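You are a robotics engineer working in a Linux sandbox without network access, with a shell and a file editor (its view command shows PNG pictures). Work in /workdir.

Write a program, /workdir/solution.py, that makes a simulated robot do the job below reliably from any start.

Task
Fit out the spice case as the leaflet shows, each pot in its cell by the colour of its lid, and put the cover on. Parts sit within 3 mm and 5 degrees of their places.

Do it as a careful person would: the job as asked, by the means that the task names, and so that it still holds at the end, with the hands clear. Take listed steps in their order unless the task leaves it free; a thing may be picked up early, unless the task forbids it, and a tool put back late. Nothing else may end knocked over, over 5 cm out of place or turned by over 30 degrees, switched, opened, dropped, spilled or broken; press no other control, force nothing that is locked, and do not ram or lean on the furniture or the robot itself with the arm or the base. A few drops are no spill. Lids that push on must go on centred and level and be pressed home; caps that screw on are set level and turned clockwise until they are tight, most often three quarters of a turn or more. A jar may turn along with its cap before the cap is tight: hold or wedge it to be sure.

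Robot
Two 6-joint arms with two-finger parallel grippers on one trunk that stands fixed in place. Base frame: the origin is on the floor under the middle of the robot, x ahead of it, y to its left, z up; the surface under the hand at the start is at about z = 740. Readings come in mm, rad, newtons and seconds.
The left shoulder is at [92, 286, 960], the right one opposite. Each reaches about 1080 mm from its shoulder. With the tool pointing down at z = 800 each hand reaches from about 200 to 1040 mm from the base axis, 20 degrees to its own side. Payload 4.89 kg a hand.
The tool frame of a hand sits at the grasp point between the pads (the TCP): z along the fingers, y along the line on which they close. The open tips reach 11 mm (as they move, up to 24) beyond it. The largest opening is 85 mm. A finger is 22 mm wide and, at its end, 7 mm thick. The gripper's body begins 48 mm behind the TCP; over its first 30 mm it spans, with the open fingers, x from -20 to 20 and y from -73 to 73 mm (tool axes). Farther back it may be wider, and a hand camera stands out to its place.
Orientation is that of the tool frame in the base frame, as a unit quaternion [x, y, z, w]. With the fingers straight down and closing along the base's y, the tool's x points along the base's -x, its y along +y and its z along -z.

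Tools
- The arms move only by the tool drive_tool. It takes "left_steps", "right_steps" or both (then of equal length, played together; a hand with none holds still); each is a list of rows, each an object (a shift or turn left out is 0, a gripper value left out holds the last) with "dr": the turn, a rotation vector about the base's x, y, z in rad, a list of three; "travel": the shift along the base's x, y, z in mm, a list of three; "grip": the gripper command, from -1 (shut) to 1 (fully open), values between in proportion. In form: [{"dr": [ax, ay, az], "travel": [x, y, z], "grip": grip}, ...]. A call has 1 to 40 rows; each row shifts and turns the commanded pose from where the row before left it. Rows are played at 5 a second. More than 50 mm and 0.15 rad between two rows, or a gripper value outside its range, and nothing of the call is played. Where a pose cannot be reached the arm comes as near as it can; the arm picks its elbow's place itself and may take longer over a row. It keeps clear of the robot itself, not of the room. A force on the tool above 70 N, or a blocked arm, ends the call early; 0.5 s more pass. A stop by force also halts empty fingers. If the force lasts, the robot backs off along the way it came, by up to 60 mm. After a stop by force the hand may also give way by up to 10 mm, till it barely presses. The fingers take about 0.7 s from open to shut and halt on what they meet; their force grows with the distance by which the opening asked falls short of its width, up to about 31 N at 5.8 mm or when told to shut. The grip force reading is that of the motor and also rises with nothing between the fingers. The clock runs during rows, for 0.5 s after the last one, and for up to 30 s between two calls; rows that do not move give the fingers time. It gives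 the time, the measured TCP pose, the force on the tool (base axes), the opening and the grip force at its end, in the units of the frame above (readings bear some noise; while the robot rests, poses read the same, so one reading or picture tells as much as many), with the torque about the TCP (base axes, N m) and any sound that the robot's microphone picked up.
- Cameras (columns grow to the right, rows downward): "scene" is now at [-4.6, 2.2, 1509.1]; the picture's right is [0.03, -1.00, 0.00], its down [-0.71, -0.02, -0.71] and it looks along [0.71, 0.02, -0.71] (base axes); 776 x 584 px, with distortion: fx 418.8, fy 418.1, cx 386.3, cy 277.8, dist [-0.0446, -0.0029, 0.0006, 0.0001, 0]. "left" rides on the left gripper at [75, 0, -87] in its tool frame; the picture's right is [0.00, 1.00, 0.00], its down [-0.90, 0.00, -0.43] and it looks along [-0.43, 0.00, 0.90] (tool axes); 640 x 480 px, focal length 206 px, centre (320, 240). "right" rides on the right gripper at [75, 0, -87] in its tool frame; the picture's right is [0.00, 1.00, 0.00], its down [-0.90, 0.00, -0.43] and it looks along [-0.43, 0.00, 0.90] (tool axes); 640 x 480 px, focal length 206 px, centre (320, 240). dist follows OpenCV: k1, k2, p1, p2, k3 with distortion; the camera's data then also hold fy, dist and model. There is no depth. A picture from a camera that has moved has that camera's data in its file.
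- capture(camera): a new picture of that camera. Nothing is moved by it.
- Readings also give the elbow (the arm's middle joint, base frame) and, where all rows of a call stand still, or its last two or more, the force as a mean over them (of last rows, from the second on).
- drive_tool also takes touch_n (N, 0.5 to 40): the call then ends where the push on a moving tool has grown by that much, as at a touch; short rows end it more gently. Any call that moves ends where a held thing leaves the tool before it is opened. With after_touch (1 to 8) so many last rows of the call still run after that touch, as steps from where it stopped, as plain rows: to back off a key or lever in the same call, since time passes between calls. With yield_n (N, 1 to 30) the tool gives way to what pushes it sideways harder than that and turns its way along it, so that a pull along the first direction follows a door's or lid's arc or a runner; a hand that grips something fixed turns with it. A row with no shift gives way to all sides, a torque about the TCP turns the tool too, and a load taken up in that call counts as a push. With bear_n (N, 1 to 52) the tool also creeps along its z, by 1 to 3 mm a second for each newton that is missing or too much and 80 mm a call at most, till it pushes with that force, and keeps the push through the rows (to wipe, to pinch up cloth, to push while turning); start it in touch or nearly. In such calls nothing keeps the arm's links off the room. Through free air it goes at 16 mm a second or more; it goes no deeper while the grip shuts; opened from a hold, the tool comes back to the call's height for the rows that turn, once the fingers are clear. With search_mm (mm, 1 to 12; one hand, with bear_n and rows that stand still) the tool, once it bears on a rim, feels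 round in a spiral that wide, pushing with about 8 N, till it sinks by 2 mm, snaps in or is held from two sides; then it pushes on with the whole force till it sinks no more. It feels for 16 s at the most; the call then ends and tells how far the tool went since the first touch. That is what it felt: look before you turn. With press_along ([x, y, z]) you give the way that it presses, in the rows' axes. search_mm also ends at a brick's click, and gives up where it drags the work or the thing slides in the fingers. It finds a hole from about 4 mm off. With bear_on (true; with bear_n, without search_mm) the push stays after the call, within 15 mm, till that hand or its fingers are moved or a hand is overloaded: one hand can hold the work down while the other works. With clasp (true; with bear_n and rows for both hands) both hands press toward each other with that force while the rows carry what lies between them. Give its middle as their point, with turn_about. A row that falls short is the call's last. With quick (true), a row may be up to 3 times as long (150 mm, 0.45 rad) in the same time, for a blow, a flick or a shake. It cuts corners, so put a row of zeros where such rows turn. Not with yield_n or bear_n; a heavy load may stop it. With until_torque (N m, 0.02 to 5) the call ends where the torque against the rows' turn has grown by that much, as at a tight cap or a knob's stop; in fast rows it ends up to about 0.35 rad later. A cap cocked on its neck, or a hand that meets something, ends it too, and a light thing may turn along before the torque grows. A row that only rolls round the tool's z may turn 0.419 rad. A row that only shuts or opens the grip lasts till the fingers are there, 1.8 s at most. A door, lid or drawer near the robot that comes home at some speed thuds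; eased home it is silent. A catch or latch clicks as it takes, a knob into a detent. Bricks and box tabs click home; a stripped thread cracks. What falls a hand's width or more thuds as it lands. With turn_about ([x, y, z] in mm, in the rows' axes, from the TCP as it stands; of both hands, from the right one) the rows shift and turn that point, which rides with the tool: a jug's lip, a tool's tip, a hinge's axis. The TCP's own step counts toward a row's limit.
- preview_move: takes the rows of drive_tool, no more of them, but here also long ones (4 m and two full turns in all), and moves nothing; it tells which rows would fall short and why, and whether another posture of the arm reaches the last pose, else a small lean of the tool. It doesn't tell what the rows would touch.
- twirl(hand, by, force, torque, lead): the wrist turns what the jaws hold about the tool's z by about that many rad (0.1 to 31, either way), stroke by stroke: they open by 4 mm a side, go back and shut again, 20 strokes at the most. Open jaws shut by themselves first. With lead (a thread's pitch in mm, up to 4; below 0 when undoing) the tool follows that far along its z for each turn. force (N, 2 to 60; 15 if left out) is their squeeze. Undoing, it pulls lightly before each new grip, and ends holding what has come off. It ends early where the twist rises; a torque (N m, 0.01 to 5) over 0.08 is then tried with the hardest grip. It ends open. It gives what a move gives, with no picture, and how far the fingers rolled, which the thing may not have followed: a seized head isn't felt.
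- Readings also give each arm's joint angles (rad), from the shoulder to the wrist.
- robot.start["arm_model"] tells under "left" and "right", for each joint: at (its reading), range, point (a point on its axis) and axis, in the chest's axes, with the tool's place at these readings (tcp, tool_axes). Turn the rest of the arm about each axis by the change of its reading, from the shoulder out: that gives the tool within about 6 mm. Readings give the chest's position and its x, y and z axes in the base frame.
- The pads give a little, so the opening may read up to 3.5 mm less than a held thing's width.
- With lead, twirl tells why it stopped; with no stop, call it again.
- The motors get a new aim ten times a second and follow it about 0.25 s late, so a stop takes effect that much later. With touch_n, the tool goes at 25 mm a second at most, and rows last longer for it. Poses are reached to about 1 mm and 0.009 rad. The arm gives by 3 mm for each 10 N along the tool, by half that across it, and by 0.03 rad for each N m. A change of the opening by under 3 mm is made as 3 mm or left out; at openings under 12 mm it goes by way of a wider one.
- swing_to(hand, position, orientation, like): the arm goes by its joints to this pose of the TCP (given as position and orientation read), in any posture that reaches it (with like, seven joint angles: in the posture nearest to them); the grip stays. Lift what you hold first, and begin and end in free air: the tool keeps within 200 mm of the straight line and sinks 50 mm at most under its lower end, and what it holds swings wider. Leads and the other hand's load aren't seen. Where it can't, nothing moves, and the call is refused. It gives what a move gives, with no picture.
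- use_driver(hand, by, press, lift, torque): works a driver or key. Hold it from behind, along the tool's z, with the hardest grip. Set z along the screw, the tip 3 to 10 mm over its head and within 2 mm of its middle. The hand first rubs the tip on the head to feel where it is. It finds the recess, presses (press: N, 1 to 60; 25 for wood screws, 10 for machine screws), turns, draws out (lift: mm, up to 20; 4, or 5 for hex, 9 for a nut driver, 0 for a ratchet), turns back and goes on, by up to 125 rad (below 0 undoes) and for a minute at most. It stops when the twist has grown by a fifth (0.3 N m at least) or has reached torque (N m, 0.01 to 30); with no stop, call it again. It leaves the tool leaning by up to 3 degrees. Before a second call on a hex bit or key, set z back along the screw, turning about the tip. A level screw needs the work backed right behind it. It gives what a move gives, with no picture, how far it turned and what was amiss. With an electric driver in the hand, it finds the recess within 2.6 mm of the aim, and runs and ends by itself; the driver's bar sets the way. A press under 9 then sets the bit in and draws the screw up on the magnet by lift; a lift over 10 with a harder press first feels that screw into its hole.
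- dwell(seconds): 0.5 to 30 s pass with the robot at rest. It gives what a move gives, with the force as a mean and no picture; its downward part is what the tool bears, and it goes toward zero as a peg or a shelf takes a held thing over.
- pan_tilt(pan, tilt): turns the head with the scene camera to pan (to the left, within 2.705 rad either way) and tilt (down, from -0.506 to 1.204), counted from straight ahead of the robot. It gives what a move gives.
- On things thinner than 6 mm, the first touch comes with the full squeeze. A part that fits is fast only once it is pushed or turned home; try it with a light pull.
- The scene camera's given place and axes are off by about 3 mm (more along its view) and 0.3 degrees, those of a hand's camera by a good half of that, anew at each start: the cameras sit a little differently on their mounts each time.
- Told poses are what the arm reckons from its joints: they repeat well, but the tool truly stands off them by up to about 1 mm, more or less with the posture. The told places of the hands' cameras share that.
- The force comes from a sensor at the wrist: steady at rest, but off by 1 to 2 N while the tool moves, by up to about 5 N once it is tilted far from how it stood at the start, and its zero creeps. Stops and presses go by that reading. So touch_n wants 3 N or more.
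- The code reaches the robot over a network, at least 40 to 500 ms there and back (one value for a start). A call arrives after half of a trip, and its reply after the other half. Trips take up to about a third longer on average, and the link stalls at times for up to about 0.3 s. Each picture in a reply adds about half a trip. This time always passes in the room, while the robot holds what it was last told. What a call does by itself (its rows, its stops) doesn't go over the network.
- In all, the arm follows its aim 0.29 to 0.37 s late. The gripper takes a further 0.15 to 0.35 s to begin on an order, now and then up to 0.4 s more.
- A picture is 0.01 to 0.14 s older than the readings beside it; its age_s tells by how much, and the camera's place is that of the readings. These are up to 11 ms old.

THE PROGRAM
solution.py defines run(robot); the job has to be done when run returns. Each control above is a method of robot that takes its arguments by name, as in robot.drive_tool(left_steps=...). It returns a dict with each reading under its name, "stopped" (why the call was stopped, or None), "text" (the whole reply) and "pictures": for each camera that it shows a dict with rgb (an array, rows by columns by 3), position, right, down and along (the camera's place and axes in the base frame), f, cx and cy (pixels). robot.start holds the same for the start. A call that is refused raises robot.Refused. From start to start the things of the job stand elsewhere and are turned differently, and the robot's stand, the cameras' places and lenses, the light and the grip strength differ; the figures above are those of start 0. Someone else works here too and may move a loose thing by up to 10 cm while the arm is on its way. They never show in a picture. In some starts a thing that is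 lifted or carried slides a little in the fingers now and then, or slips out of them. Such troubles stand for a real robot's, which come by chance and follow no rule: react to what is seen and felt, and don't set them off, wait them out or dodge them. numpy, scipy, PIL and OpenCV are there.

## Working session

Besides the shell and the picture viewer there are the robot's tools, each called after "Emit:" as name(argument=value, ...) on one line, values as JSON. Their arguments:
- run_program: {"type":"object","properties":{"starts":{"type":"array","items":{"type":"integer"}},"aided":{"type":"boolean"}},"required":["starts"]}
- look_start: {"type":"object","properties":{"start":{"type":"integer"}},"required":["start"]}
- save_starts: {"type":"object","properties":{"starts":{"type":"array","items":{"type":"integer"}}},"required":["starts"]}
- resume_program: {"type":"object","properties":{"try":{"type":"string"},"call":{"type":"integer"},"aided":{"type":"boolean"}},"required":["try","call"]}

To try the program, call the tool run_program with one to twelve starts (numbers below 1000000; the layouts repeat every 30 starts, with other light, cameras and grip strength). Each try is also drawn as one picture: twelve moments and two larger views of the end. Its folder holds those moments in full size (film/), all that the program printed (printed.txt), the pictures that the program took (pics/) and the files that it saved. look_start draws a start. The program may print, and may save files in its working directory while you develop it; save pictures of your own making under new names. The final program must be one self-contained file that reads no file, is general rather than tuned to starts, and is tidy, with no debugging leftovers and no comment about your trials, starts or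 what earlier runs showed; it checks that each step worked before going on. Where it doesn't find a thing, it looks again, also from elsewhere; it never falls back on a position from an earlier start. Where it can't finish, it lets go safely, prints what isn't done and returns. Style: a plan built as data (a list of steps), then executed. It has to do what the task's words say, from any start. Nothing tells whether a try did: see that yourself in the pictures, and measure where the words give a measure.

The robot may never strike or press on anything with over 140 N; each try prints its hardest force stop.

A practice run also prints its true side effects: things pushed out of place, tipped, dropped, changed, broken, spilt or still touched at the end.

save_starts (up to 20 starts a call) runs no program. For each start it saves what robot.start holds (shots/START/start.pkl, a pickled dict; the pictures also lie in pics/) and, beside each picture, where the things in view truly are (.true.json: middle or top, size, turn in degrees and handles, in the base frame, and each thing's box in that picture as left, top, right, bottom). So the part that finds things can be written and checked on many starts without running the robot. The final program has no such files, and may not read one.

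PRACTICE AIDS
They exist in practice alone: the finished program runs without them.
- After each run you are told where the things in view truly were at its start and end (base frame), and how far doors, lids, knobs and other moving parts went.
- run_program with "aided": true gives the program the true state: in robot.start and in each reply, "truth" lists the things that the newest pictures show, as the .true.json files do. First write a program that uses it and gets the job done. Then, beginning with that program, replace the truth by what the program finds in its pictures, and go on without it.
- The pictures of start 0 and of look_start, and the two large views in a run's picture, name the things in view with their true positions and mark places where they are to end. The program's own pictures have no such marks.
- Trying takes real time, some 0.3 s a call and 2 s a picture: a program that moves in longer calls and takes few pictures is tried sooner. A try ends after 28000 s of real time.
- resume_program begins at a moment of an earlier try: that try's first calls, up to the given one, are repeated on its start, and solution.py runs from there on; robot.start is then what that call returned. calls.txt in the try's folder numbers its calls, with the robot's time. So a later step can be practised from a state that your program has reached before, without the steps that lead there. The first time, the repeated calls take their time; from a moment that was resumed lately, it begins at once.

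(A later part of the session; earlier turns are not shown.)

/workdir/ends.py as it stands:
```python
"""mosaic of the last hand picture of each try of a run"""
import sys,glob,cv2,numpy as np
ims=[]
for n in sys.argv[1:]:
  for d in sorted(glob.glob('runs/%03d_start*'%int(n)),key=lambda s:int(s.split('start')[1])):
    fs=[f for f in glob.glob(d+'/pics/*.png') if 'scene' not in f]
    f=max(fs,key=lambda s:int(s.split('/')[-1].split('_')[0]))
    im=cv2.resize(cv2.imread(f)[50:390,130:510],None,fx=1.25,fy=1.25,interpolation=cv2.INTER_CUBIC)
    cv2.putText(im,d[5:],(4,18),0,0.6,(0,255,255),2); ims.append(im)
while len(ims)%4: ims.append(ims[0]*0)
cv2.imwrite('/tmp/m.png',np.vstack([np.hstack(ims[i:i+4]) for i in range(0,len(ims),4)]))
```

Emit:
run_program(starts=[80,82,84,86,88,89,99,100,101,102,103,104])

```text
start 80: the program ran to its end; ended at 882 s after 477 calls; force stops 0; side effects: none; picture: runs/047_start80/film.png
truly, at the start (base frame, mm): spice case middle [823.0, -52.0, 766.0], turned -3.0 degrees; long divider middle [831.0, 230.0, 776.0], turned -98.0 degrees; long divider middle [863.0, 226.0, 776.0], turned -98.0 degrees; long divider middle [894.0, 221.0, 776.0], turned -98.0 degrees; short divider middle [564.0, -342.0, 776.0], turned -96.0 degrees; short divider middle [596.0, -346.0, 776.0], turned -96.0 degrees; short divider middle [628.0, -349.0, 776.0], turned -96.0 degrees; paprika pot middle [759.0, 202.0, 773.0], turned -20.0 degrees; saffron pot middle [759.0, 478.0, 773.0], turned -174.0 degrees; turmeric pot middle [577.0, 206.0, 773.0], turned -100.0 degrees; cardamom pot middle [563.0, 385.0, 773.0], turned 73.0 degrees; fennel pot middle [600.0, 297.0, 773.0], turned -118.0 degrees; juniper pot middle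 [607.0, 53.0, 773.0], turned 157.0 degrees; sumac pot middle [742.0, 359.0, 773.0], turned -21.0 degrees; mace pot middle [685.0, 468.0, 773.0], turned 24.0 degrees; clove pot middle [562.0, 131.0, 773.0], turned -28.0 degrees
truly, at the end (base frame, mm): spice case middle [823.0, -52.0, 766.0], turned -3.0 degrees; long divider middle [826.0, -4.0, 766.0], turned 177.0 degrees; long divider middle [823.0, -57.0, 766.0], turned 177.0 degrees; long divider middle [820.0, -110.0, 766.0], turned 177.0 degrees; short divider middle [771.0, -30.0, 766.0], turned 87.0 degrees; short divider middle [824.0, -32.0, 766.0], turned 87.0 degrees; short divider middle [877.0, -36.0, 766.0], turned 87.0 degrees; paprika pot middle [749.0, 26.0, 781.0], turned -68.0 degrees; saffron pot middle [800.0, 23.0, 781.0], turned 123.0 degrees; turmeric pot middle [854.0, 21.0, 781.0], turned -133.0 degrees; cardamom pot middle [907.0, 18.0, 781.0], turned 10.0 degrees; fennel pot middle [744.0, -27.0, 781.0], turned -165.0 degrees; juniper pot middle [798.0, -29.0, 781.0], turned 170.0 degrees; sumac pot middle [851.0, -32.0, 781.0], turned -69.0 degrees; mace pot middle [904.0, -34.0, 781.0], turned 6.0 degrees; clove pot middle [742.0, -80.0, 781.0], turned -61.0 degrees
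The case is fitted out and covered.

start 82: the program ran to its end; ended at 840 s after 451 calls; force stops 0; side effects: none; picture: runs/047_start82/film.png
truly, at the start (base frame, mm): spice case middle [694.0, -104.0, 766.0], turned -1.0 degrees; long divider middle [789.0, 140.0, 776.0], turned -84.0 degrees; long divider middle [821.0, 143.0, 776.0], turned -84.0 degrees; long divider middle [852.0, 147.0, 776.0], turned -84.0 degrees; short divider middle [522.0, -390.0, 776.0], turned -75.0 degrees; short divider middle [553.0, -382.0, 776.0], turned -75.0 degrees; short divider middle [584.0, -373.0, 776.0], turned -75.0 degrees; paprika pot middle [693.0, 148.0, 773.0], turned -94.0 degrees; saffron pot middle [682.0, 362.0, 773.0], turned 46.0 degrees; turmeric pot middle [547.0, 197.0, 773.0], turned 84.0 degrees; cardamom pot middle [531.0, 416.0, 773.0], turned -80.0 degrees; fennel pot middle [539.0, 276.0, 773.0], turned 115.0 degrees; juniper pot middle [618.0, 86.0, 773.0], turned -156.0 degrees; sumac pot middle [610.0, 220.0, 773.0], turned -93.0 degrees; mace pot middle [601.0, 367.0, 773.0], turned 39.0 degrees; clove pot middle [511.0, 49.0, 773.0], turned -147.0 degrees
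truly, at the end (base frame, mm): spice case middle [694.0, -104.0, 766.0], turned -1.0 degrees; long divider middle [695.0, -56.0, 766.0], turned -1.0 degrees; long divider middle [693.0, -109.0, 766.0], turned -2.0 degrees; long divider middle [692.0, -162.0, 766.0], turned -2.0 degrees; short divider middle [641.0, -84.0, 766.0], turned 88.0 degrees; short divider middle [694.0, -85.0, 766.0], turned 88.0 degrees; short divider middle [747.0, -87.0, 766.0], turned 88.0 degrees; paprika pot middle [617.0, -28.0, 781.0], turned -81.0 degrees; saffron pot middle [670.0, -30.0, 781.0], turned -1.0 degrees; turmeric pot middle [722.0, -31.0, 781.0], turned 53.0 degrees; cardamom pot middle [775.0, -33.0, 781.0], turned -142.0 degrees; fennel pot middle [614.0, -81.0, 781.0], turned 69.0 degrees; juniper pot middle [668.0, -82.0, 781.0], turned -145.0 degrees; sumac pot middle [721.0, -84.0, 781.0], turned -139.0 degrees; mace pot middle [774.0, -85.0, 781.0], turned -22.0 degrees; clove pot middle [614.0, -133.0, 781.0], turned -164.0 degrees
The case is fitted out and covered.

start 84: the program ran to its end; ended at 959 s after 464 calls; force stops 0; side effects: none; picture: runs/047_start84/film.png
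truly, at the start (base frame, mm): spice case middle [737.0, -161.0, 766.0], turned -36.0 degrees; long divider middle [799.0, 144.0, 776.0], turned -74.0 degrees; long divider middle [830.0, 153.0, 776.0], turned -74.0 degrees; long divider middle [861.0, 162.0, 776.0], turned -74.0 degrees; short divider middle [596.0, -481.0, 776.0], turned -118.0 degrees; short divider middle [624.0, -497.0, 776.0], turned -118.0 degrees; short divider middle [652.0, -512.0, 776.0], turned -118.0 degrees; paprika pot middle [727.0, 104.0, 773.0], turned -99.0 degrees; saffron pot middle [729.0, 360.0, 773.0], turned 45.0 degrees; turmeric pot middle [553.0, 69.0, 773.0], turned -166.0 degrees; cardamom pot middle [561.0, 270.0, 773.0], turned -83.0 degrees; fennel pot middle [540.0, 193.0, 773.0], turned -82.0 degrees; juniper pot middle [619.0, 42.0, 773.0], turned -95.0 degrees; sumac pot middle [627.0, 185.0, 773.0], turned -84.0 degrees; mace pot middle [621.0, 307.0, 773.0], turned 4.0 degrees; clove pot middle [533.0, -4.0, 773.0], turned 111.0 degrees
truly, at the end (base frame, mm): spice case middle [737.0, -161.0, 766.0], turned -36.0 degrees; long divider middle [766.0, -123.0, 766.0], turned -36.0 degrees; long divider middle [734.0, -165.0, 766.0], turned -36.0 degrees; long divider middle [703.0, -208.0, 766.0], turned -36.0 degrees; short divider middle [706.0, -115.0, 766.0], turned 54.0 degrees; short divider middle [749.0, -146.0, 766.0], turned 54.0 degrees; short divider middle [791.0, -177.0, 766.0], turned 53.0 degrees; paprika pot middle [717.0, -55.0, 781.0], turned -136.0 degrees; saffron pot middle [760.0, -86.0, 781.0], turned 53.0 degrees; turmeric pot middle [803.0, -117.0, 781.0], turned 173.0 degrees; cardamom pot middle [846.0, -148.0, 781.0], turned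 -120.0 degrees; fennel pot middle [687.0, -97.0, 781.0], turned -119.0 degrees; juniper pot middle [728.0, -128.0, 781.0], turned -116.0 degrees; sumac pot middle [772.0, -160.0, 781.0], turned -121.0 degrees; mace pot middle [814.0, -191.0, 781.0], turned -33.0 degrees; clove pot middle [655.0, -140.0, 781.0], turned 89.0 degrees
The case is fitted out and covered.

start 86: the program ran to its end; ended at 1052 s after 523 calls; force stops 0; side effects: none; picture: runs/047_start86/film.png
truly, at the start (base frame, mm): spice case middle [741.0, -95.0, 766.0], turned -82.0 degrees; long divider middle [806.0, 175.0, 776.0], turned -74.0 degrees; long divider middle [837.0, 183.0, 776.0], turned -74.0 degrees; long divider middle [868.0, 192.0, 776.0], turned -74.0 degrees; short divider middle [510.0, -345.0, 776.0], turned -93.0 degrees; short divider middle [541.0, -347.0, 776.0], turned -93.0 degrees; short divider middle [573.0, -349.0, 776.0], turned -93.0 degrees; paprika pot middle [722.0, 231.0, 773.0], turned -117.0 degrees; saffron pot middle [621.0, 484.0, 773.0], turned 79.0 degrees; turmeric pot middle [506.0, 217.0, 773.0], turned 170.0 degrees; cardamom pot middle [523.0, 365.0, 773.0], turned 116.0 degrees; fennel pot middle [527.0, 295.0, 773.0], turned -94.0 degrees; juniper pot middle [627.0, 120.0, 773.0], turned 175.0 degrees; sumac pot middle [609.0, 269.0, 773.0], turned -94.0 degrees; mace pot middle [600.0, 386.0, 773.0], turned 137.0 degrees; clove pot middle [541.0, 117.0, 773.0], turned -19.0 degrees
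truly, at the end (base frame, mm): spice case middle [741.0, -95.0, 766.0], turned -82.0 degrees; long divider middle [788.0, -89.0, 766.0], turned -82.0 degrees; long divider middle [735.0, -96.0, 766.0], turned -82.0 degrees; long divider middle [683.0, -103.0, 766.0], turned -82.0 degrees; short divider middle [752.0, -40.0, 766.0], turned 8.0 degrees; short divider middle [760.0, -92.0, 766.0], turned 8.0 degrees; short divider middle [767.0, -144.0, 766.0], turned 8.0 degrees; paprika pot middle [803.0, -7.0, 781.0], turned -154.0 degrees; saffron pot middle [812.0, -60.0, 781.0], turned 26.0 degrees; turmeric pot middle [818.0, -110.0, 781.0], turned 177.0 degrees; cardamom pot middle [825.0, -163.0, 781.0], turned 109.0 degrees; fennel pot middle [751.0, -14.0, 781.0], turned -132.0 degrees; juniper pot middle [758.0, -66.0, 781.0], turned 152.0 degrees; sumac pot middle [766.0, -119.0, 781.0], turned -117.0 degrees; mace pot middle [772.0, -171.0, 781.0], turned 81.0 degrees; clove pot middle [699.0, -20.0, 781.0], turned -41.0 degrees
Trouble with the grey pot: the grey pot is not where it was.
The case is fitted out and covered.

start 88: the program ran to its end; ended at 854 s after 456 calls; force stops 0; side effects: none; picture: runs/047_start88/film.png
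truly, at the start (base frame, mm): spice case middle [726.0, -162.0, 766.0], turned 158.0 degrees; long divider middle [784.0, 136.0, 776.0], turned -71.0 degrees; long divider middle [814.0, 146.0, 776.0], turned -71.0 degrees; long divider middle [845.0, 157.0, 776.0], turned -71.0 degrees; short divider middle [548.0, -479.0, 776.0], turned -94.0 degrees; short divider middle [580.0, -481.0, 776.0], turned -94.0 degrees; short divider middle [611.0, -484.0, 776.0], turned -94.0 degrees; paprika pot middle [680.0, 98.0, 773.0], turned 15.0 degrees; saffron pot middle [767.0, 319.0, 773.0], turned -86.0 degrees; turmeric pot middle [516.0, 81.0, 773.0], turned 116.0 degrees; cardamom pot middle [536.0, 325.0, 773.0], turned -147.0 degrees; fennel pot middle [535.0, 212.0, 773.0], turned 12.0 degrees; juniper pot middle [603.0, 34.0, 773.0], turned -84.0 degrees; sumac pot middle [689.0, 246.0, 773.0], turned -101.0 degrees; mace pot middle [633.0, 318.0, 773.0], turned -147.0 degrees; clove pot middle [514.0, 9.0, 773.0], turned -163.0 degrees
truly, at the end (base frame, mm): spice case middle [727.0, -162.0, 766.0], turned 158.0 degrees; long divider middle [709.0, -205.0, 766.0], turned -22.0 degrees; long divider middle [729.0, -156.0, 766.0], turned -22.0 degrees; long divider middle [749.0, -107.0, 766.0], turned -22.0 degrees; short divider middle [769.0, -199.0, 766.0], turned -112.0 degrees; short divider middle [720.0, -179.0, 766.0], turned -112.0 degrees; short divider middle [671.0, -159.0, 766.0], turned -112.0 degrees; paprika pot middle [772.0, -260.0, 781.0], turned 8.0 degrees; saffron pot middle [723.0, -240.0, 781.0], turned -153.0 degrees; turmeric pot middle [675.0, -220.0, 781.0], turned 109.0 degrees; cardamom pot middle [626.0, -200.0, 781.0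], turned -169.0 degrees; fennel pot middle [792.0, -211.0, 781.0], turned -10.0 degrees; juniper pot middle [743.0, -191.0, 781.0], turned -92.0 degrees; sumac pot middle [695.0, -171.0, 781.0], turned -168.0 degrees; mace pot middle [646.0, -151.0, 781.0], turned 145.0 degrees; clove pot middle [813.0, -162.0, 781.0], turned -171.0 degrees
The case is fitted out and covered.

start 89: the program ran to its end; ended at 901 s after 470 calls; force stops 0; side effects: none; picture: runs/047_start89/film.png
truly, at the start (base frame, mm): spice case middle [710.0, -21.0, 766.0], turned -94.0 degrees; long divider middle [805.0, 300.0, 776.0], turned -81.0 degrees; long divider middle [837.0, 305.0, 776.0], turned -81.0 degrees; long divider middle [868.0, 310.0, 776.0], turned -81.0 degrees; short divider middle [525.0, -294.0, 776.0], turned -78.0 degrees; short divider middle [556.0, -287.0, 776.0], turned -78.0 degrees; short divider middle [587.0, -281.0, 776.0], turned -78.0 degrees; paprika pot middle [729.0, 251.0, 773.0], turned -61.0 degrees; saffron pot middle [753.0, 522.0, 773.0], turned 151.0 degrees; turmeric pot middle [532.0, 270.0, 773.0], turned 87.0 degrees; cardamom pot middle [526.0, 413.0, 773.0], turned -12.0 degrees; fennel pot middle [558.0, 337.0, 773.0], turned -78.0 degrees; juniper pot middle [610.0, 171.0, 773.0], turned -66.0 degrees; sumac pot middle [623.0, 347.0, 773.0], turned -86.0 degrees; mace pot middle [709.0, 418.0, 773.0], turned 55.0 degrees; clove pot middle [528.0, 164.0, 773.0], turned -48.0 degrees
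truly, at the end (base frame, mm): spice case middle [710.0, -21.0, 766.0], turned -94.0 degrees; long divider middle [758.0, -25.0, 766.0], turned -94.0 degrees; long divider middle [705.0, -21.0, 766.0], turned -94.0 degrees; long divider middle [652.0, -17.0, 766.0], turned -94.0 degrees; short divider middle [733.0, 30.0, 766.0], turned -4.0 degrees; short divider middle [729.0, -23.0, 766.0], turned -4.0 degrees; short divider middle [725.0, -76.0, 766.0], turned -4.0 degrees; paprika pot middle [790.0, 52.0, 781.0], turned -111.0 degrees; saffron pot middle [786.0, -1.0, 781.0], turned 87.0 degrees; turmeric pot middle [782.0, -53.0, 781.0], turned 83.0 degrees; cardamom pot middle [778.0, -106.0, 781.0], turned -76.0 degrees; fennel pot middle [738.0, 56.0, 781.0], turned -127.0 degrees; juniper pot middle [734.0, 4.0, 781.0], turned -56.0 degrees; sumac pot middle [729.0, -50.0, 781.0], turned -135.0 degrees; mace pot middle [725.0, -102.0, 781.0], turned -8.0 degrees; clove pot middle [685.0, 61.0, 781.0], turned -53.0 degrees
The case is fitted out and covered.

start 99: the program ran to its end; ended at 1137 s after 515 calls; force stops 0; side effects: none; picture: runs/047_start99/film.png
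truly, at the start (base frame, mm): spice case middle [730.0, -77.0, 766.0], turned -84.0 degrees; long divider middle [776.0, 184.0, 776.0], turned -100.0 degrees; long divider middle [807.0, 178.0, 776.0], turned -100.0 degrees; long divider middle [839.0, 173.0, 776.0], turned -100.0 degrees; short divider middle [541.0, -417.0, 776.0], turned -93.0 degrees; short divider middle [573.0, -418.0, 776.0], turned -93.0 degrees; short divider middle [605.0, -420.0, 776.0], turned -93.0 degrees; paprika pot middle [680.0, 174.0, 773.0], turned -99.0 degrees; saffron pot middle [860.0, 335.0, 773.0], turned -146.0 degrees; turmeric pot middle [552.0, 167.0, 773.0], turned -79.0 degrees; cardamom pot middle [543.0, 298.0, 773.0], turned -93.0 degrees; fennel pot middle [516.0, 234.0, 773.0], turned -92.0 degrees; juniper pot middle [626.0, 93.0, 773.0], turned -106.0 degrees; sumac pot middle [602.0, 237.0, 773.0], turned -95.0 degrees; mace pot middle [693.0, 303.0, 773.0], turned -34.0 degrees; clove pot middle [530.0, 58.0, 773.0], turned -97.0 degrees
truly, at the end (base frame, mm): spice case middle [730.0, -77.0, 766.0], turned -84.0 degrees; long divider middle [778.0, -72.0, 766.0], turned 96.0 degrees; long divider middle [725.0, -78.0, 766.0], turned 96.0 degrees; long divider middle [672.0, -84.0, 766.0], turned 96.0 degrees; short divider middle [743.0, -23.0, 766.0], turned 6.0 degrees; short divider middle [749.0, -75.0, 766.0], turned 6.0 degrees; short divider middle [755.0, -128.0, 766.0], turned 7.0 degrees; paprika pot middle [795.0, 11.0, 781.0], turned -92.0 degrees; saffron pot middle [801.0, -43.0, 781.0], turned 175.0 degrees; turmeric pot middle [807.0, -95.0, 781.0], turned -73.0 degrees; cardamom pot middle [812.0, -148.0, 781.0], turned -87.0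 degrees; fennel pot middle [742.0, 3.0, 781.0], turned -133.0 degrees; juniper pot middle [748.0, -49.0, 781.0], turned -100.0 degrees; sumac pot middle [754.0, -102.0, 781.0], turned -134.0 degrees; mace pot middle [760.0, -154.0, 781.0], turned -118.0 degrees; clove pot middle [690.0, -2.0, 781.0], turned -106.0 degrees
Trouble with the long divider: the long divider slipped out of the fingers.
Trouble with the teal pot: the teal pot slipped out of the fingers.
The case is fitted out and covered.

start 100: the program ran to its end; ended at 1123 s after 536 calls; force stops 0; side effects: none; picture: runs/047_start100/film.png
truly, at the start (base frame, mm): spice case middle [723.0, -142.0, 766.0], turned -70.0 degrees; long divider middle [791.0, 205.0, 776.0], turned -116.0 degrees; long divider middle [819.0, 191.0, 776.0], turned -116.0 degrees; long divider middle [848.0, 177.0, 776.0], turned -116.0 degrees; short divider middle [526.0, -391.0, 776.0], turned -106.0 degrees; short divider middle [557.0, -400.0, 776.0], turned -106.0 degrees; short divider middle [588.0, -409.0, 776.0], turned -106.0 degrees; paprika pot middle [702.0, 155.0, 773.0], turned -94.0 degrees; saffron pot middle [837.0, 358.0, 773.0], turned 124.0 degrees; turmeric pot middle [548.0, 167.0, 773.0], turned -80.0 degrees; cardamom pot middle [517.0, 363.0, 773.0], turned -3.0 degrees; fennel pot middle [553.0, 244.0, 773.0], turned 71.0 degrees; juniper pot middle [607.0, 85.0, 773.0], turned -108.0 degrees; sumac pot middle [626.0, 290.0, 773.0], turned -12.0 degrees; mace pot middle [703.0, 355.0, 773.0], turned 118.0 degrees; clove pot middle [519.0, 77.0, 773.0], turned 15.0 degrees
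truly, at the end (base frame, mm): spice case middle [723.0, -142.0, 766.0], turned -70.0 degrees; long divider middle [767.0, -126.0, 766.0], turned 110.0 degrees; long divider middle [718.0, -144.0, 766.0], turned 110.0 degrees; long divider middle [668.0, -162.0, 766.0], turned 110.0 degrees; short divider middle [722.0, -86.0, 766.0], turned 20.0 degrees; short divider middle [741.0, -135.0, 766.0], turned 20.0 degrees; short divider middle [759.0, -185.0, 766.0], turned 20.0 degrees; paprika pot middle [766.0, -43.0, 781.0], turned -104.0 degrees; saffron pot middle [783.0, -91.0, 781.0], turned 99.0 degrees; turmeric pot middle [801.0, -142.0, 781.0], turned -150.0 degrees; cardamom pot middle [820.0, -191.0, 781.0], turned -72.0 degrees; fennel pot middle [716.0, -61.0, 781.0], turned 46.0 degrees; juniper pot middle [733.0, -110.0, 781.0], turned -118.0 degrees; sumac pot middle [751.0, -159.0, 781.0], turned -36.0 degrees; mace pot middle [770.0, -209.0, 781.0], turned 34.0 degrees; clove pot middle [665.0, -78.0, 781.0], turned 20.0 degrees
Trouble with the long divider: the long divider is not where it was.
The case is fitted out and covered.

start 101: the program ran to its end; ended at 917 s after 485 calls; force stops 0; side effects: none; picture: runs/047_start101/film.png
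truly, at the start (base frame, mm): spice case middle [781.0, 2.0, 766.0], turned 95.0 degrees; long divider middle [798.0, 272.0, 776.0], turned -70.0 degrees; long divider middle [828.0, 283.0, 776.0], turned -70.0 degrees; long divider middle [858.0, 294.0, 776.0], turned -70.0 degrees; short divider middle [521.0, -293.0, 776.0], turned -99.0 degrees; short divider middle [552.0, -298.0, 776.0], turned -99.0 degrees; short divider middle [584.0, -303.0, 776.0], turned -99.0 degrees; paprika pot middle [687.0, 262.0, 773.0], turned -101.0 degrees; saffron pot middle [681.0, 418.0, 773.0], turned -98.0 degrees; turmeric pot middle [521.0, 254.0, 773.0], turned -81.0 degrees; cardamom pot middle [529.0, 440.0, 773.0], turned -125.0 degrees; fennel pot middle [541.0, 326.0, 773.0], turned 73.0 degrees; juniper pot middle [597.0, 108.0, 773.0], turned 142.0 degrees; sumac pot middle [612.0, 344.0, 773.0], turned -68.0 degrees; mace pot middle [609.0, 447.0, 773.0], turned -75.0 degrees; clove pot middle [525.0, 139.0, 773.0], turned -85.0 degrees
truly, at the end (base frame, mm): spice case middle [781.0, 2.0, 766.0], turned 95.0 degrees; long divider middle [734.0, -2.0, 766.0], turned -85.0 degrees; long divider middle [787.0, 3.0, 766.0], turned -85.0 degrees; long divider middle [840.0, 8.0, 766.0], turned -85.0 degrees; short divider middle [768.0, -53.0, 766.0], turned -174.0 degrees; short divider middle [763.0, 1.0, 766.0], turned -174.0 degrees; short divider middle [758.0, 53.0, 766.0], turned -175.0 degrees; paprika pot middle [716.0, -84.0, 781.0], turned -140.0 degrees; saffron pot middle [710.0, -32.0, 781.0], turned -153.0 degrees; turmeric pot middle [706.0, 21.0, 781.0], turned -120.0 degrees; cardamom pot middle [701.0, 74.0, 781.0], turned -180.0 degrees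; fennel pot middle [768.0, -79.0, 781.0], turned 33.0 degrees; juniper pot middle [763.0, -26.0, 781.0], turned 117.0 degrees; sumac pot middle [759.0, 27.0, 781.0], turned -107.0 degrees; mace pot middle [753.0, 80.0, 781.0], turned -130.0 degrees; clove pot middle [821.0, -74.0, 781.0], turned -80.0 degrees
Trouble with the short divider: the short divider slipped out of the fingers.
The case is fitted out and covered.

start 102: the program ran to its end; ended at 1046 s after 504 calls; force stops 0; side effects: none; picture: runs/047_start102/film.png
truly, at the start (base frame, mm): spice case middle [669.0, -181.0, 766.0], turned 0.0 degrees; long divider middle [679.0, 170.0, 776.0], turned -91.0 degrees; long divider middle [711.0, 170.0, 776.0], turned -91.0 degrees; long divider middle [743.0, 170.0, 776.0], turned -91.0 degrees; short divider middle [414.0, -484.0, 776.0], turned -89.0 degrees; short divider middle [446.0, -483.0, 776.0], turned -89.0 degrees; short divider middle [478.0, -483.0, 776.0], turned -89.0 degrees; paprika pot middle [605.0, 107.0, 773.0], turned -69.0 degrees; saffron pot middle [616.0, 335.0, 773.0], turned -73.0 degrees; turmeric pot middle [435.0, 92.0, 773.0], turned 37.0 degrees; cardamom pot middle [416.0, 252.0, 773.0], turned -47.0 degrees; fennel pot middle [423.0, 174.0, 773.0], turned -105.0 degrees; juniper pot middle [507.0, 38.0, 773.0], turned -85.0 degrees; sumac pot middle [506.0, 219.0, 773.0], turned -37.0 degrees; mace pot middle [527.0, 316.0, 773.0], turned -167.0 degrees; clove pot middle [437.0, 2.0, 773.0], turned -8.0 degrees
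truly, at the end (base frame, mm): spice case middle [669.0, -181.0, 766.0], turned 0.0 degrees; long divider middle [669.0, -133.0, 766.0], turned -180.0 degrees; long divider middle [669.0, -186.0, 766.0], turned -180.0 degrees; long divider middle [669.0, -239.0, 766.0], turned -180.0 degrees; short divider middle [616.0, -163.0, 766.0], turned 90.0 degrees; short divider middle [669.0, -162.0, 766.0], turned 90.0 degrees; short divider middle [722.0, -161.0, 766.0], turned 90.0 degrees; paprika pot middle [588.0, -107.0, 781.0], turned -99.0 degrees; saffron pot middle [642.0, -108.0, 781.0], turned -118.0 degrees; turmeric pot middle [695.0, -108.0, 781.0], turned 23.0 degrees; cardamom pot middle [748.0, -107.0, 781.0], turned -92.0 degrees; fennel pot middle [589.0, -161.0, 781.0], turned -135.0 degrees; juniper pot middle [643.0, -160.0, 781.0], turned -100.0 degrees; sumac pot middle [696.0, -160.0, 781.0], turned -67.0 degrees; mace pot middle [749.0, -158.0, 781.0], turned -166.0 degrees; clove pot middle [590.0, -214.0, 781.0], turned -21.0 degrees
The case is fitted out and covered.

start 103: the program ran to its end; ended at 1089 s after 543 calls; force stops 0; side effects: none; picture: runs/047_start103/film.png
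truly, at the start (base frame, mm): spice case middle [651.0, -161.0, 766.0], turned -94.0 degrees; long divider middle [741.0, 142.0, 776.0], turned -82.0 degrees; long divider middle [773.0, 147.0, 776.0], turned -82.0 degrees; long divider middle [805.0, 151.0, 776.0], turned -82.0 degrees; short divider middle [472.0, -492.0, 776.0], turned -86.0 degrees; short divider middle [504.0, -489.0, 776.0], turned -86.0 degrees; short divider middle [536.0, -487.0, 776.0], turned -86.0 degrees; paprika pot middle [660.0, 116.0, 773.0], turned -96.0 degrees; saffron pot middle [759.0, 314.0, 773.0], turned -168.0 degrees; turmeric pot middle [494.0, 95.0, 773.0], turned -73.0 degrees; cardamom pot middle [472.0, 322.0, 773.0], turned -130.0 degrees; fennel pot middle [474.0, 191.0, 773.0], turned -95.0 degrees; juniper pot middle [559.0, 21.0, 773.0], turned -96.0 degrees; sumac pot middle [560.0, 187.0, 773.0], turned -73.0 degrees; mace pot middle [621.0, 279.0, 773.0], turned 170.0 degrees; clove pot middle [485.0, 17.0, 773.0], turned 106.0 degrees
truly, at the end (base frame, mm): spice case middle [652.0, -161.0, 766.0], turned -94.0 degrees; long divider middle [699.0, -164.0, 766.0], turned -94.0 degrees; long divider middle [646.0, -161.0, 766.0], turned -94.0 degrees; long divider middle [594.0, -157.0, 766.0], turned -94.0 degrees; short divider middle [675.0, -110.0, 766.0], turned -4.0 degrees; short divider middle [671.0, -163.0, 766.0], turned -4.0 degrees; short divider middle [667.0, -215.0, 766.0], turned -4.0 degrees; paprika pot middle [732.0, -87.0, 781.0], turned -100.0 degrees; saffron pot middle [727.0, -140.0, 781.0], turned 143.0 degrees; turmeric pot middle [725.0, -193.0, 781.0], turned -78.0 degrees; cardamom pot middle [721.0, -245.0, 781.0],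 turned -132.0 degrees; fennel pot middle [679.0, -84.0, 781.0], turned -135.0 degrees; juniper pot middle [674.0, -137.0, 781.0], turned -115.0 degrees; sumac pot middle [671.0, -189.0, 781.0], turned -107.0 degrees; mace pot middle [667.0, -242.0, 781.0], turned 121.0 degrees; clove pot middle [626.0, -80.0, 781.0], turned 85.0 degrees
Trouble with the brown pot: the brown pot does not sit in the fingers as it should.
Trouble with the brown pot: the brown pot does not sit in the fingers as it should.
The case is fitted out and covered.

start 104: the program ran to its end; ended at 1144 s after 542 calls; force stops 0; side effects: none; picture: runs/047_start104/film.png
truly, at the start (base frame, mm): spice case middle [805.0, -73.0, 766.0], turned -89.0 degrees; long divider middle [909.0, 271.0, 776.0], turned -85.0 degrees; long divider middle [941.0, 274.0, 776.0], turned -85.0 degrees; long divider middle [973.0, 277.0, 776.0], turned -85.0 degrees; short divider middle [712.0, -328.0, 776.0], turned -108.0 degrees; short divider middle [743.0, -338.0, 776.0], turned -108.0 degrees; short divider middle [773.0, -348.0, 776.0], turned -108.0 degrees; paprika pot middle [835.0, 212.0, 773.0], turned -57.0 degrees; saffron pot middle [749.0, 393.0, 773.0], turned 21.0 degrees; turmeric pot middle [627.0, 218.0, 773.0], turned -86.0 degrees; cardamom pot middle [577.0, 307.0, 773.0], turned -124.0 degrees; fennel pot middle [665.0, 331.0, 773.0], turned -80.0 degrees; juniper pot middle [704.0, 137.0, 773.0], turned 175.0 degrees; sumac pot middle [730.0, 292.0, 773.0], turned -86.0 degrees; mace pot middle [683.0, 497.0, 773.0], turned 27.0 degrees; clove pot middle [621.0, 113.0, 773.0], turned -154.0 degrees
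truly, at the end (base frame, mm): spice case middle [805.0, -73.0, 766.0], turned -89.0 degrees; long divider middle [853.0, -73.0, 766.0], turned 91.0 degrees; long divider middle [800.0, -73.0, 766.0], turned -89.0 degrees; long divider middle [747.0, -74.0, 766.0], turned -89.0 degrees; short divider middle [824.0, -20.0, 766.0], turned 1.0 degrees; short divider middle [825.0, -73.0, 766.0], turned 1.0 degrees; short divider middle [825.0, -126.0, 766.0], turned 1.0 degrees; paprika pot middle [879.0, 7.0, 781.0], turned -101.0 degrees; saffron pot middle [880.0, -46.0, 781.0], turned -35.0 degrees; turmeric pot middle [880.0, -98.0, 781.0], turned -89.0 degrees; cardamom pot middle [881.0, -152.0, 781.0], turned -123.0 degrees; fennel pot middle [825.0, 6.0, 781.0], turned -124.0 degrees; juniper pot middle [826.0, -47.0, 781.0], turned -168.0 degrees; sumac pot middle [828.0, -100.0, 781.0], turned -130.0 degrees; mace pot middle [828.0, -152.0, 781.0], turned 12.0 degrees; clove pot middle [772.0, 6.0, 781.0], turned 177.0 degrees
Trouble with the orange pot: the orange pot slipped out of the fingers.
Trouble with the yellow pot: the yellow pot slipped out of the fingers.
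The case is fitted out and covered.
```

```bash
cd /workdir && python3 ends.py 47; for s in 86 100 103; do echo $s; ls runs/047_start$s/pics | grep scene.png | tr '\n' ' '; done
```

```text
86
000_scene.png 004_scene.png 030_scene.png 049_scene.png 484_scene.png 100
000_scene.png 004_scene.png 029_scene.png 048_scene.png 073_scene.png 103
000_scene.png 004_scene.png 029_scene.png 048_scene.png 428_scene.png 467_scene.png 
```

View /tmp/m.png

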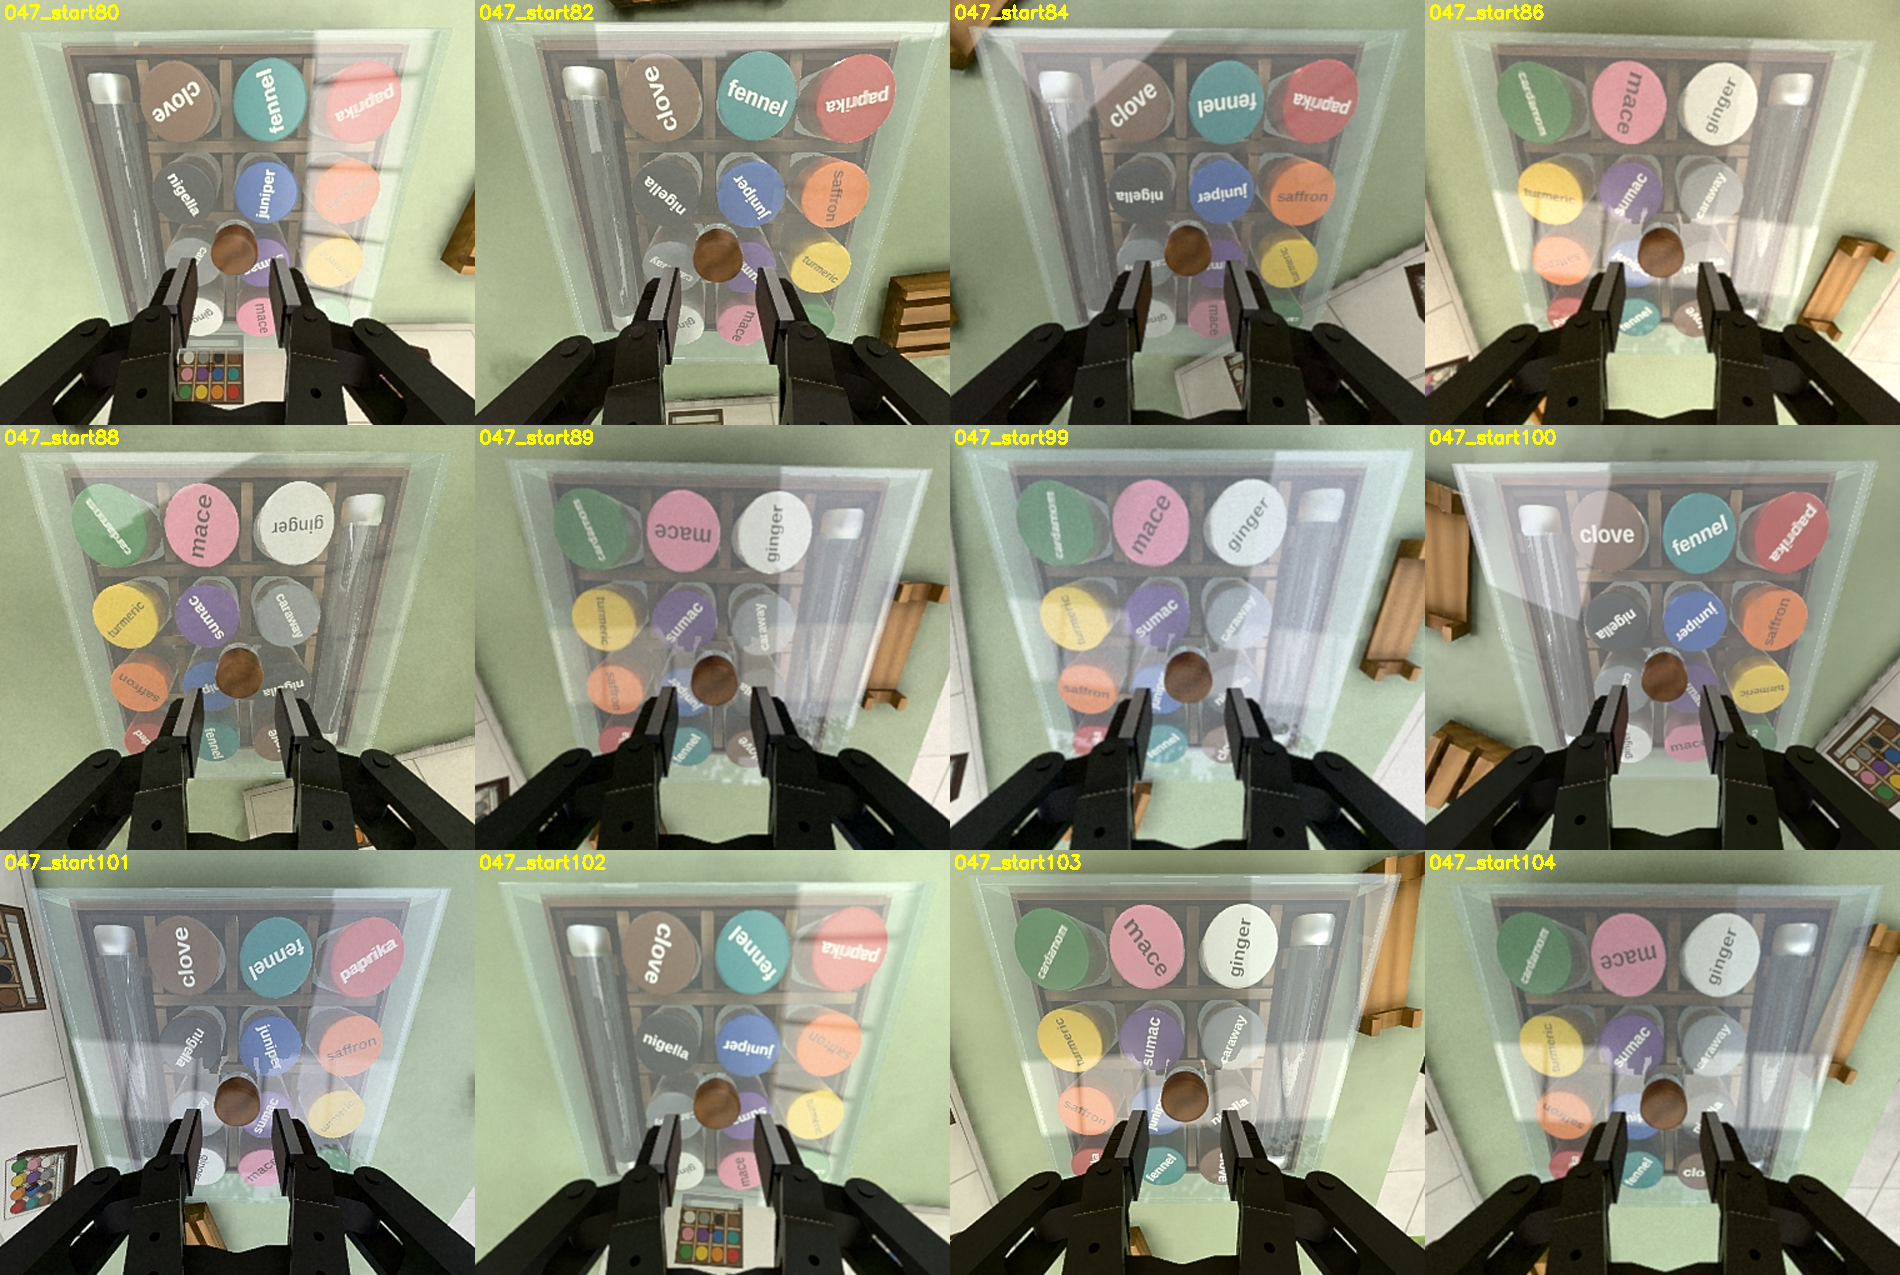

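```bash
cd /workdir && python3 - <<'E'
import cv2,glob,numpy as np
n=lambda f:int(f.split('/')[-1][:3])
ims=[]
for s,rs in ((103,[(395,410),(436,449)]),(86,[(462,466)]),(100,[(49,56)])):
    fs=sorted(glob.glob(f'runs/047_start{s}/pics/*.png'),key=n)
    for f in fs:
        if any(a<=n(f)<=b for a,b in rs):
            im=cv2.resize(cv2.imread(f),(480,360)); cv2.putText(im,f'{s} '+f.split('/')[-1],(4,18),0,0.6,(0,255,255),2); ims.append(im)
while len(ims)%4: ims.append(ims[0]*0)
cv2.imwrite('/tmp/m.png',np.vstack([np.hstack(ims[i:i+4]) for i in range(0,len(ims),4)]))
E
```

```text
(no output)
```

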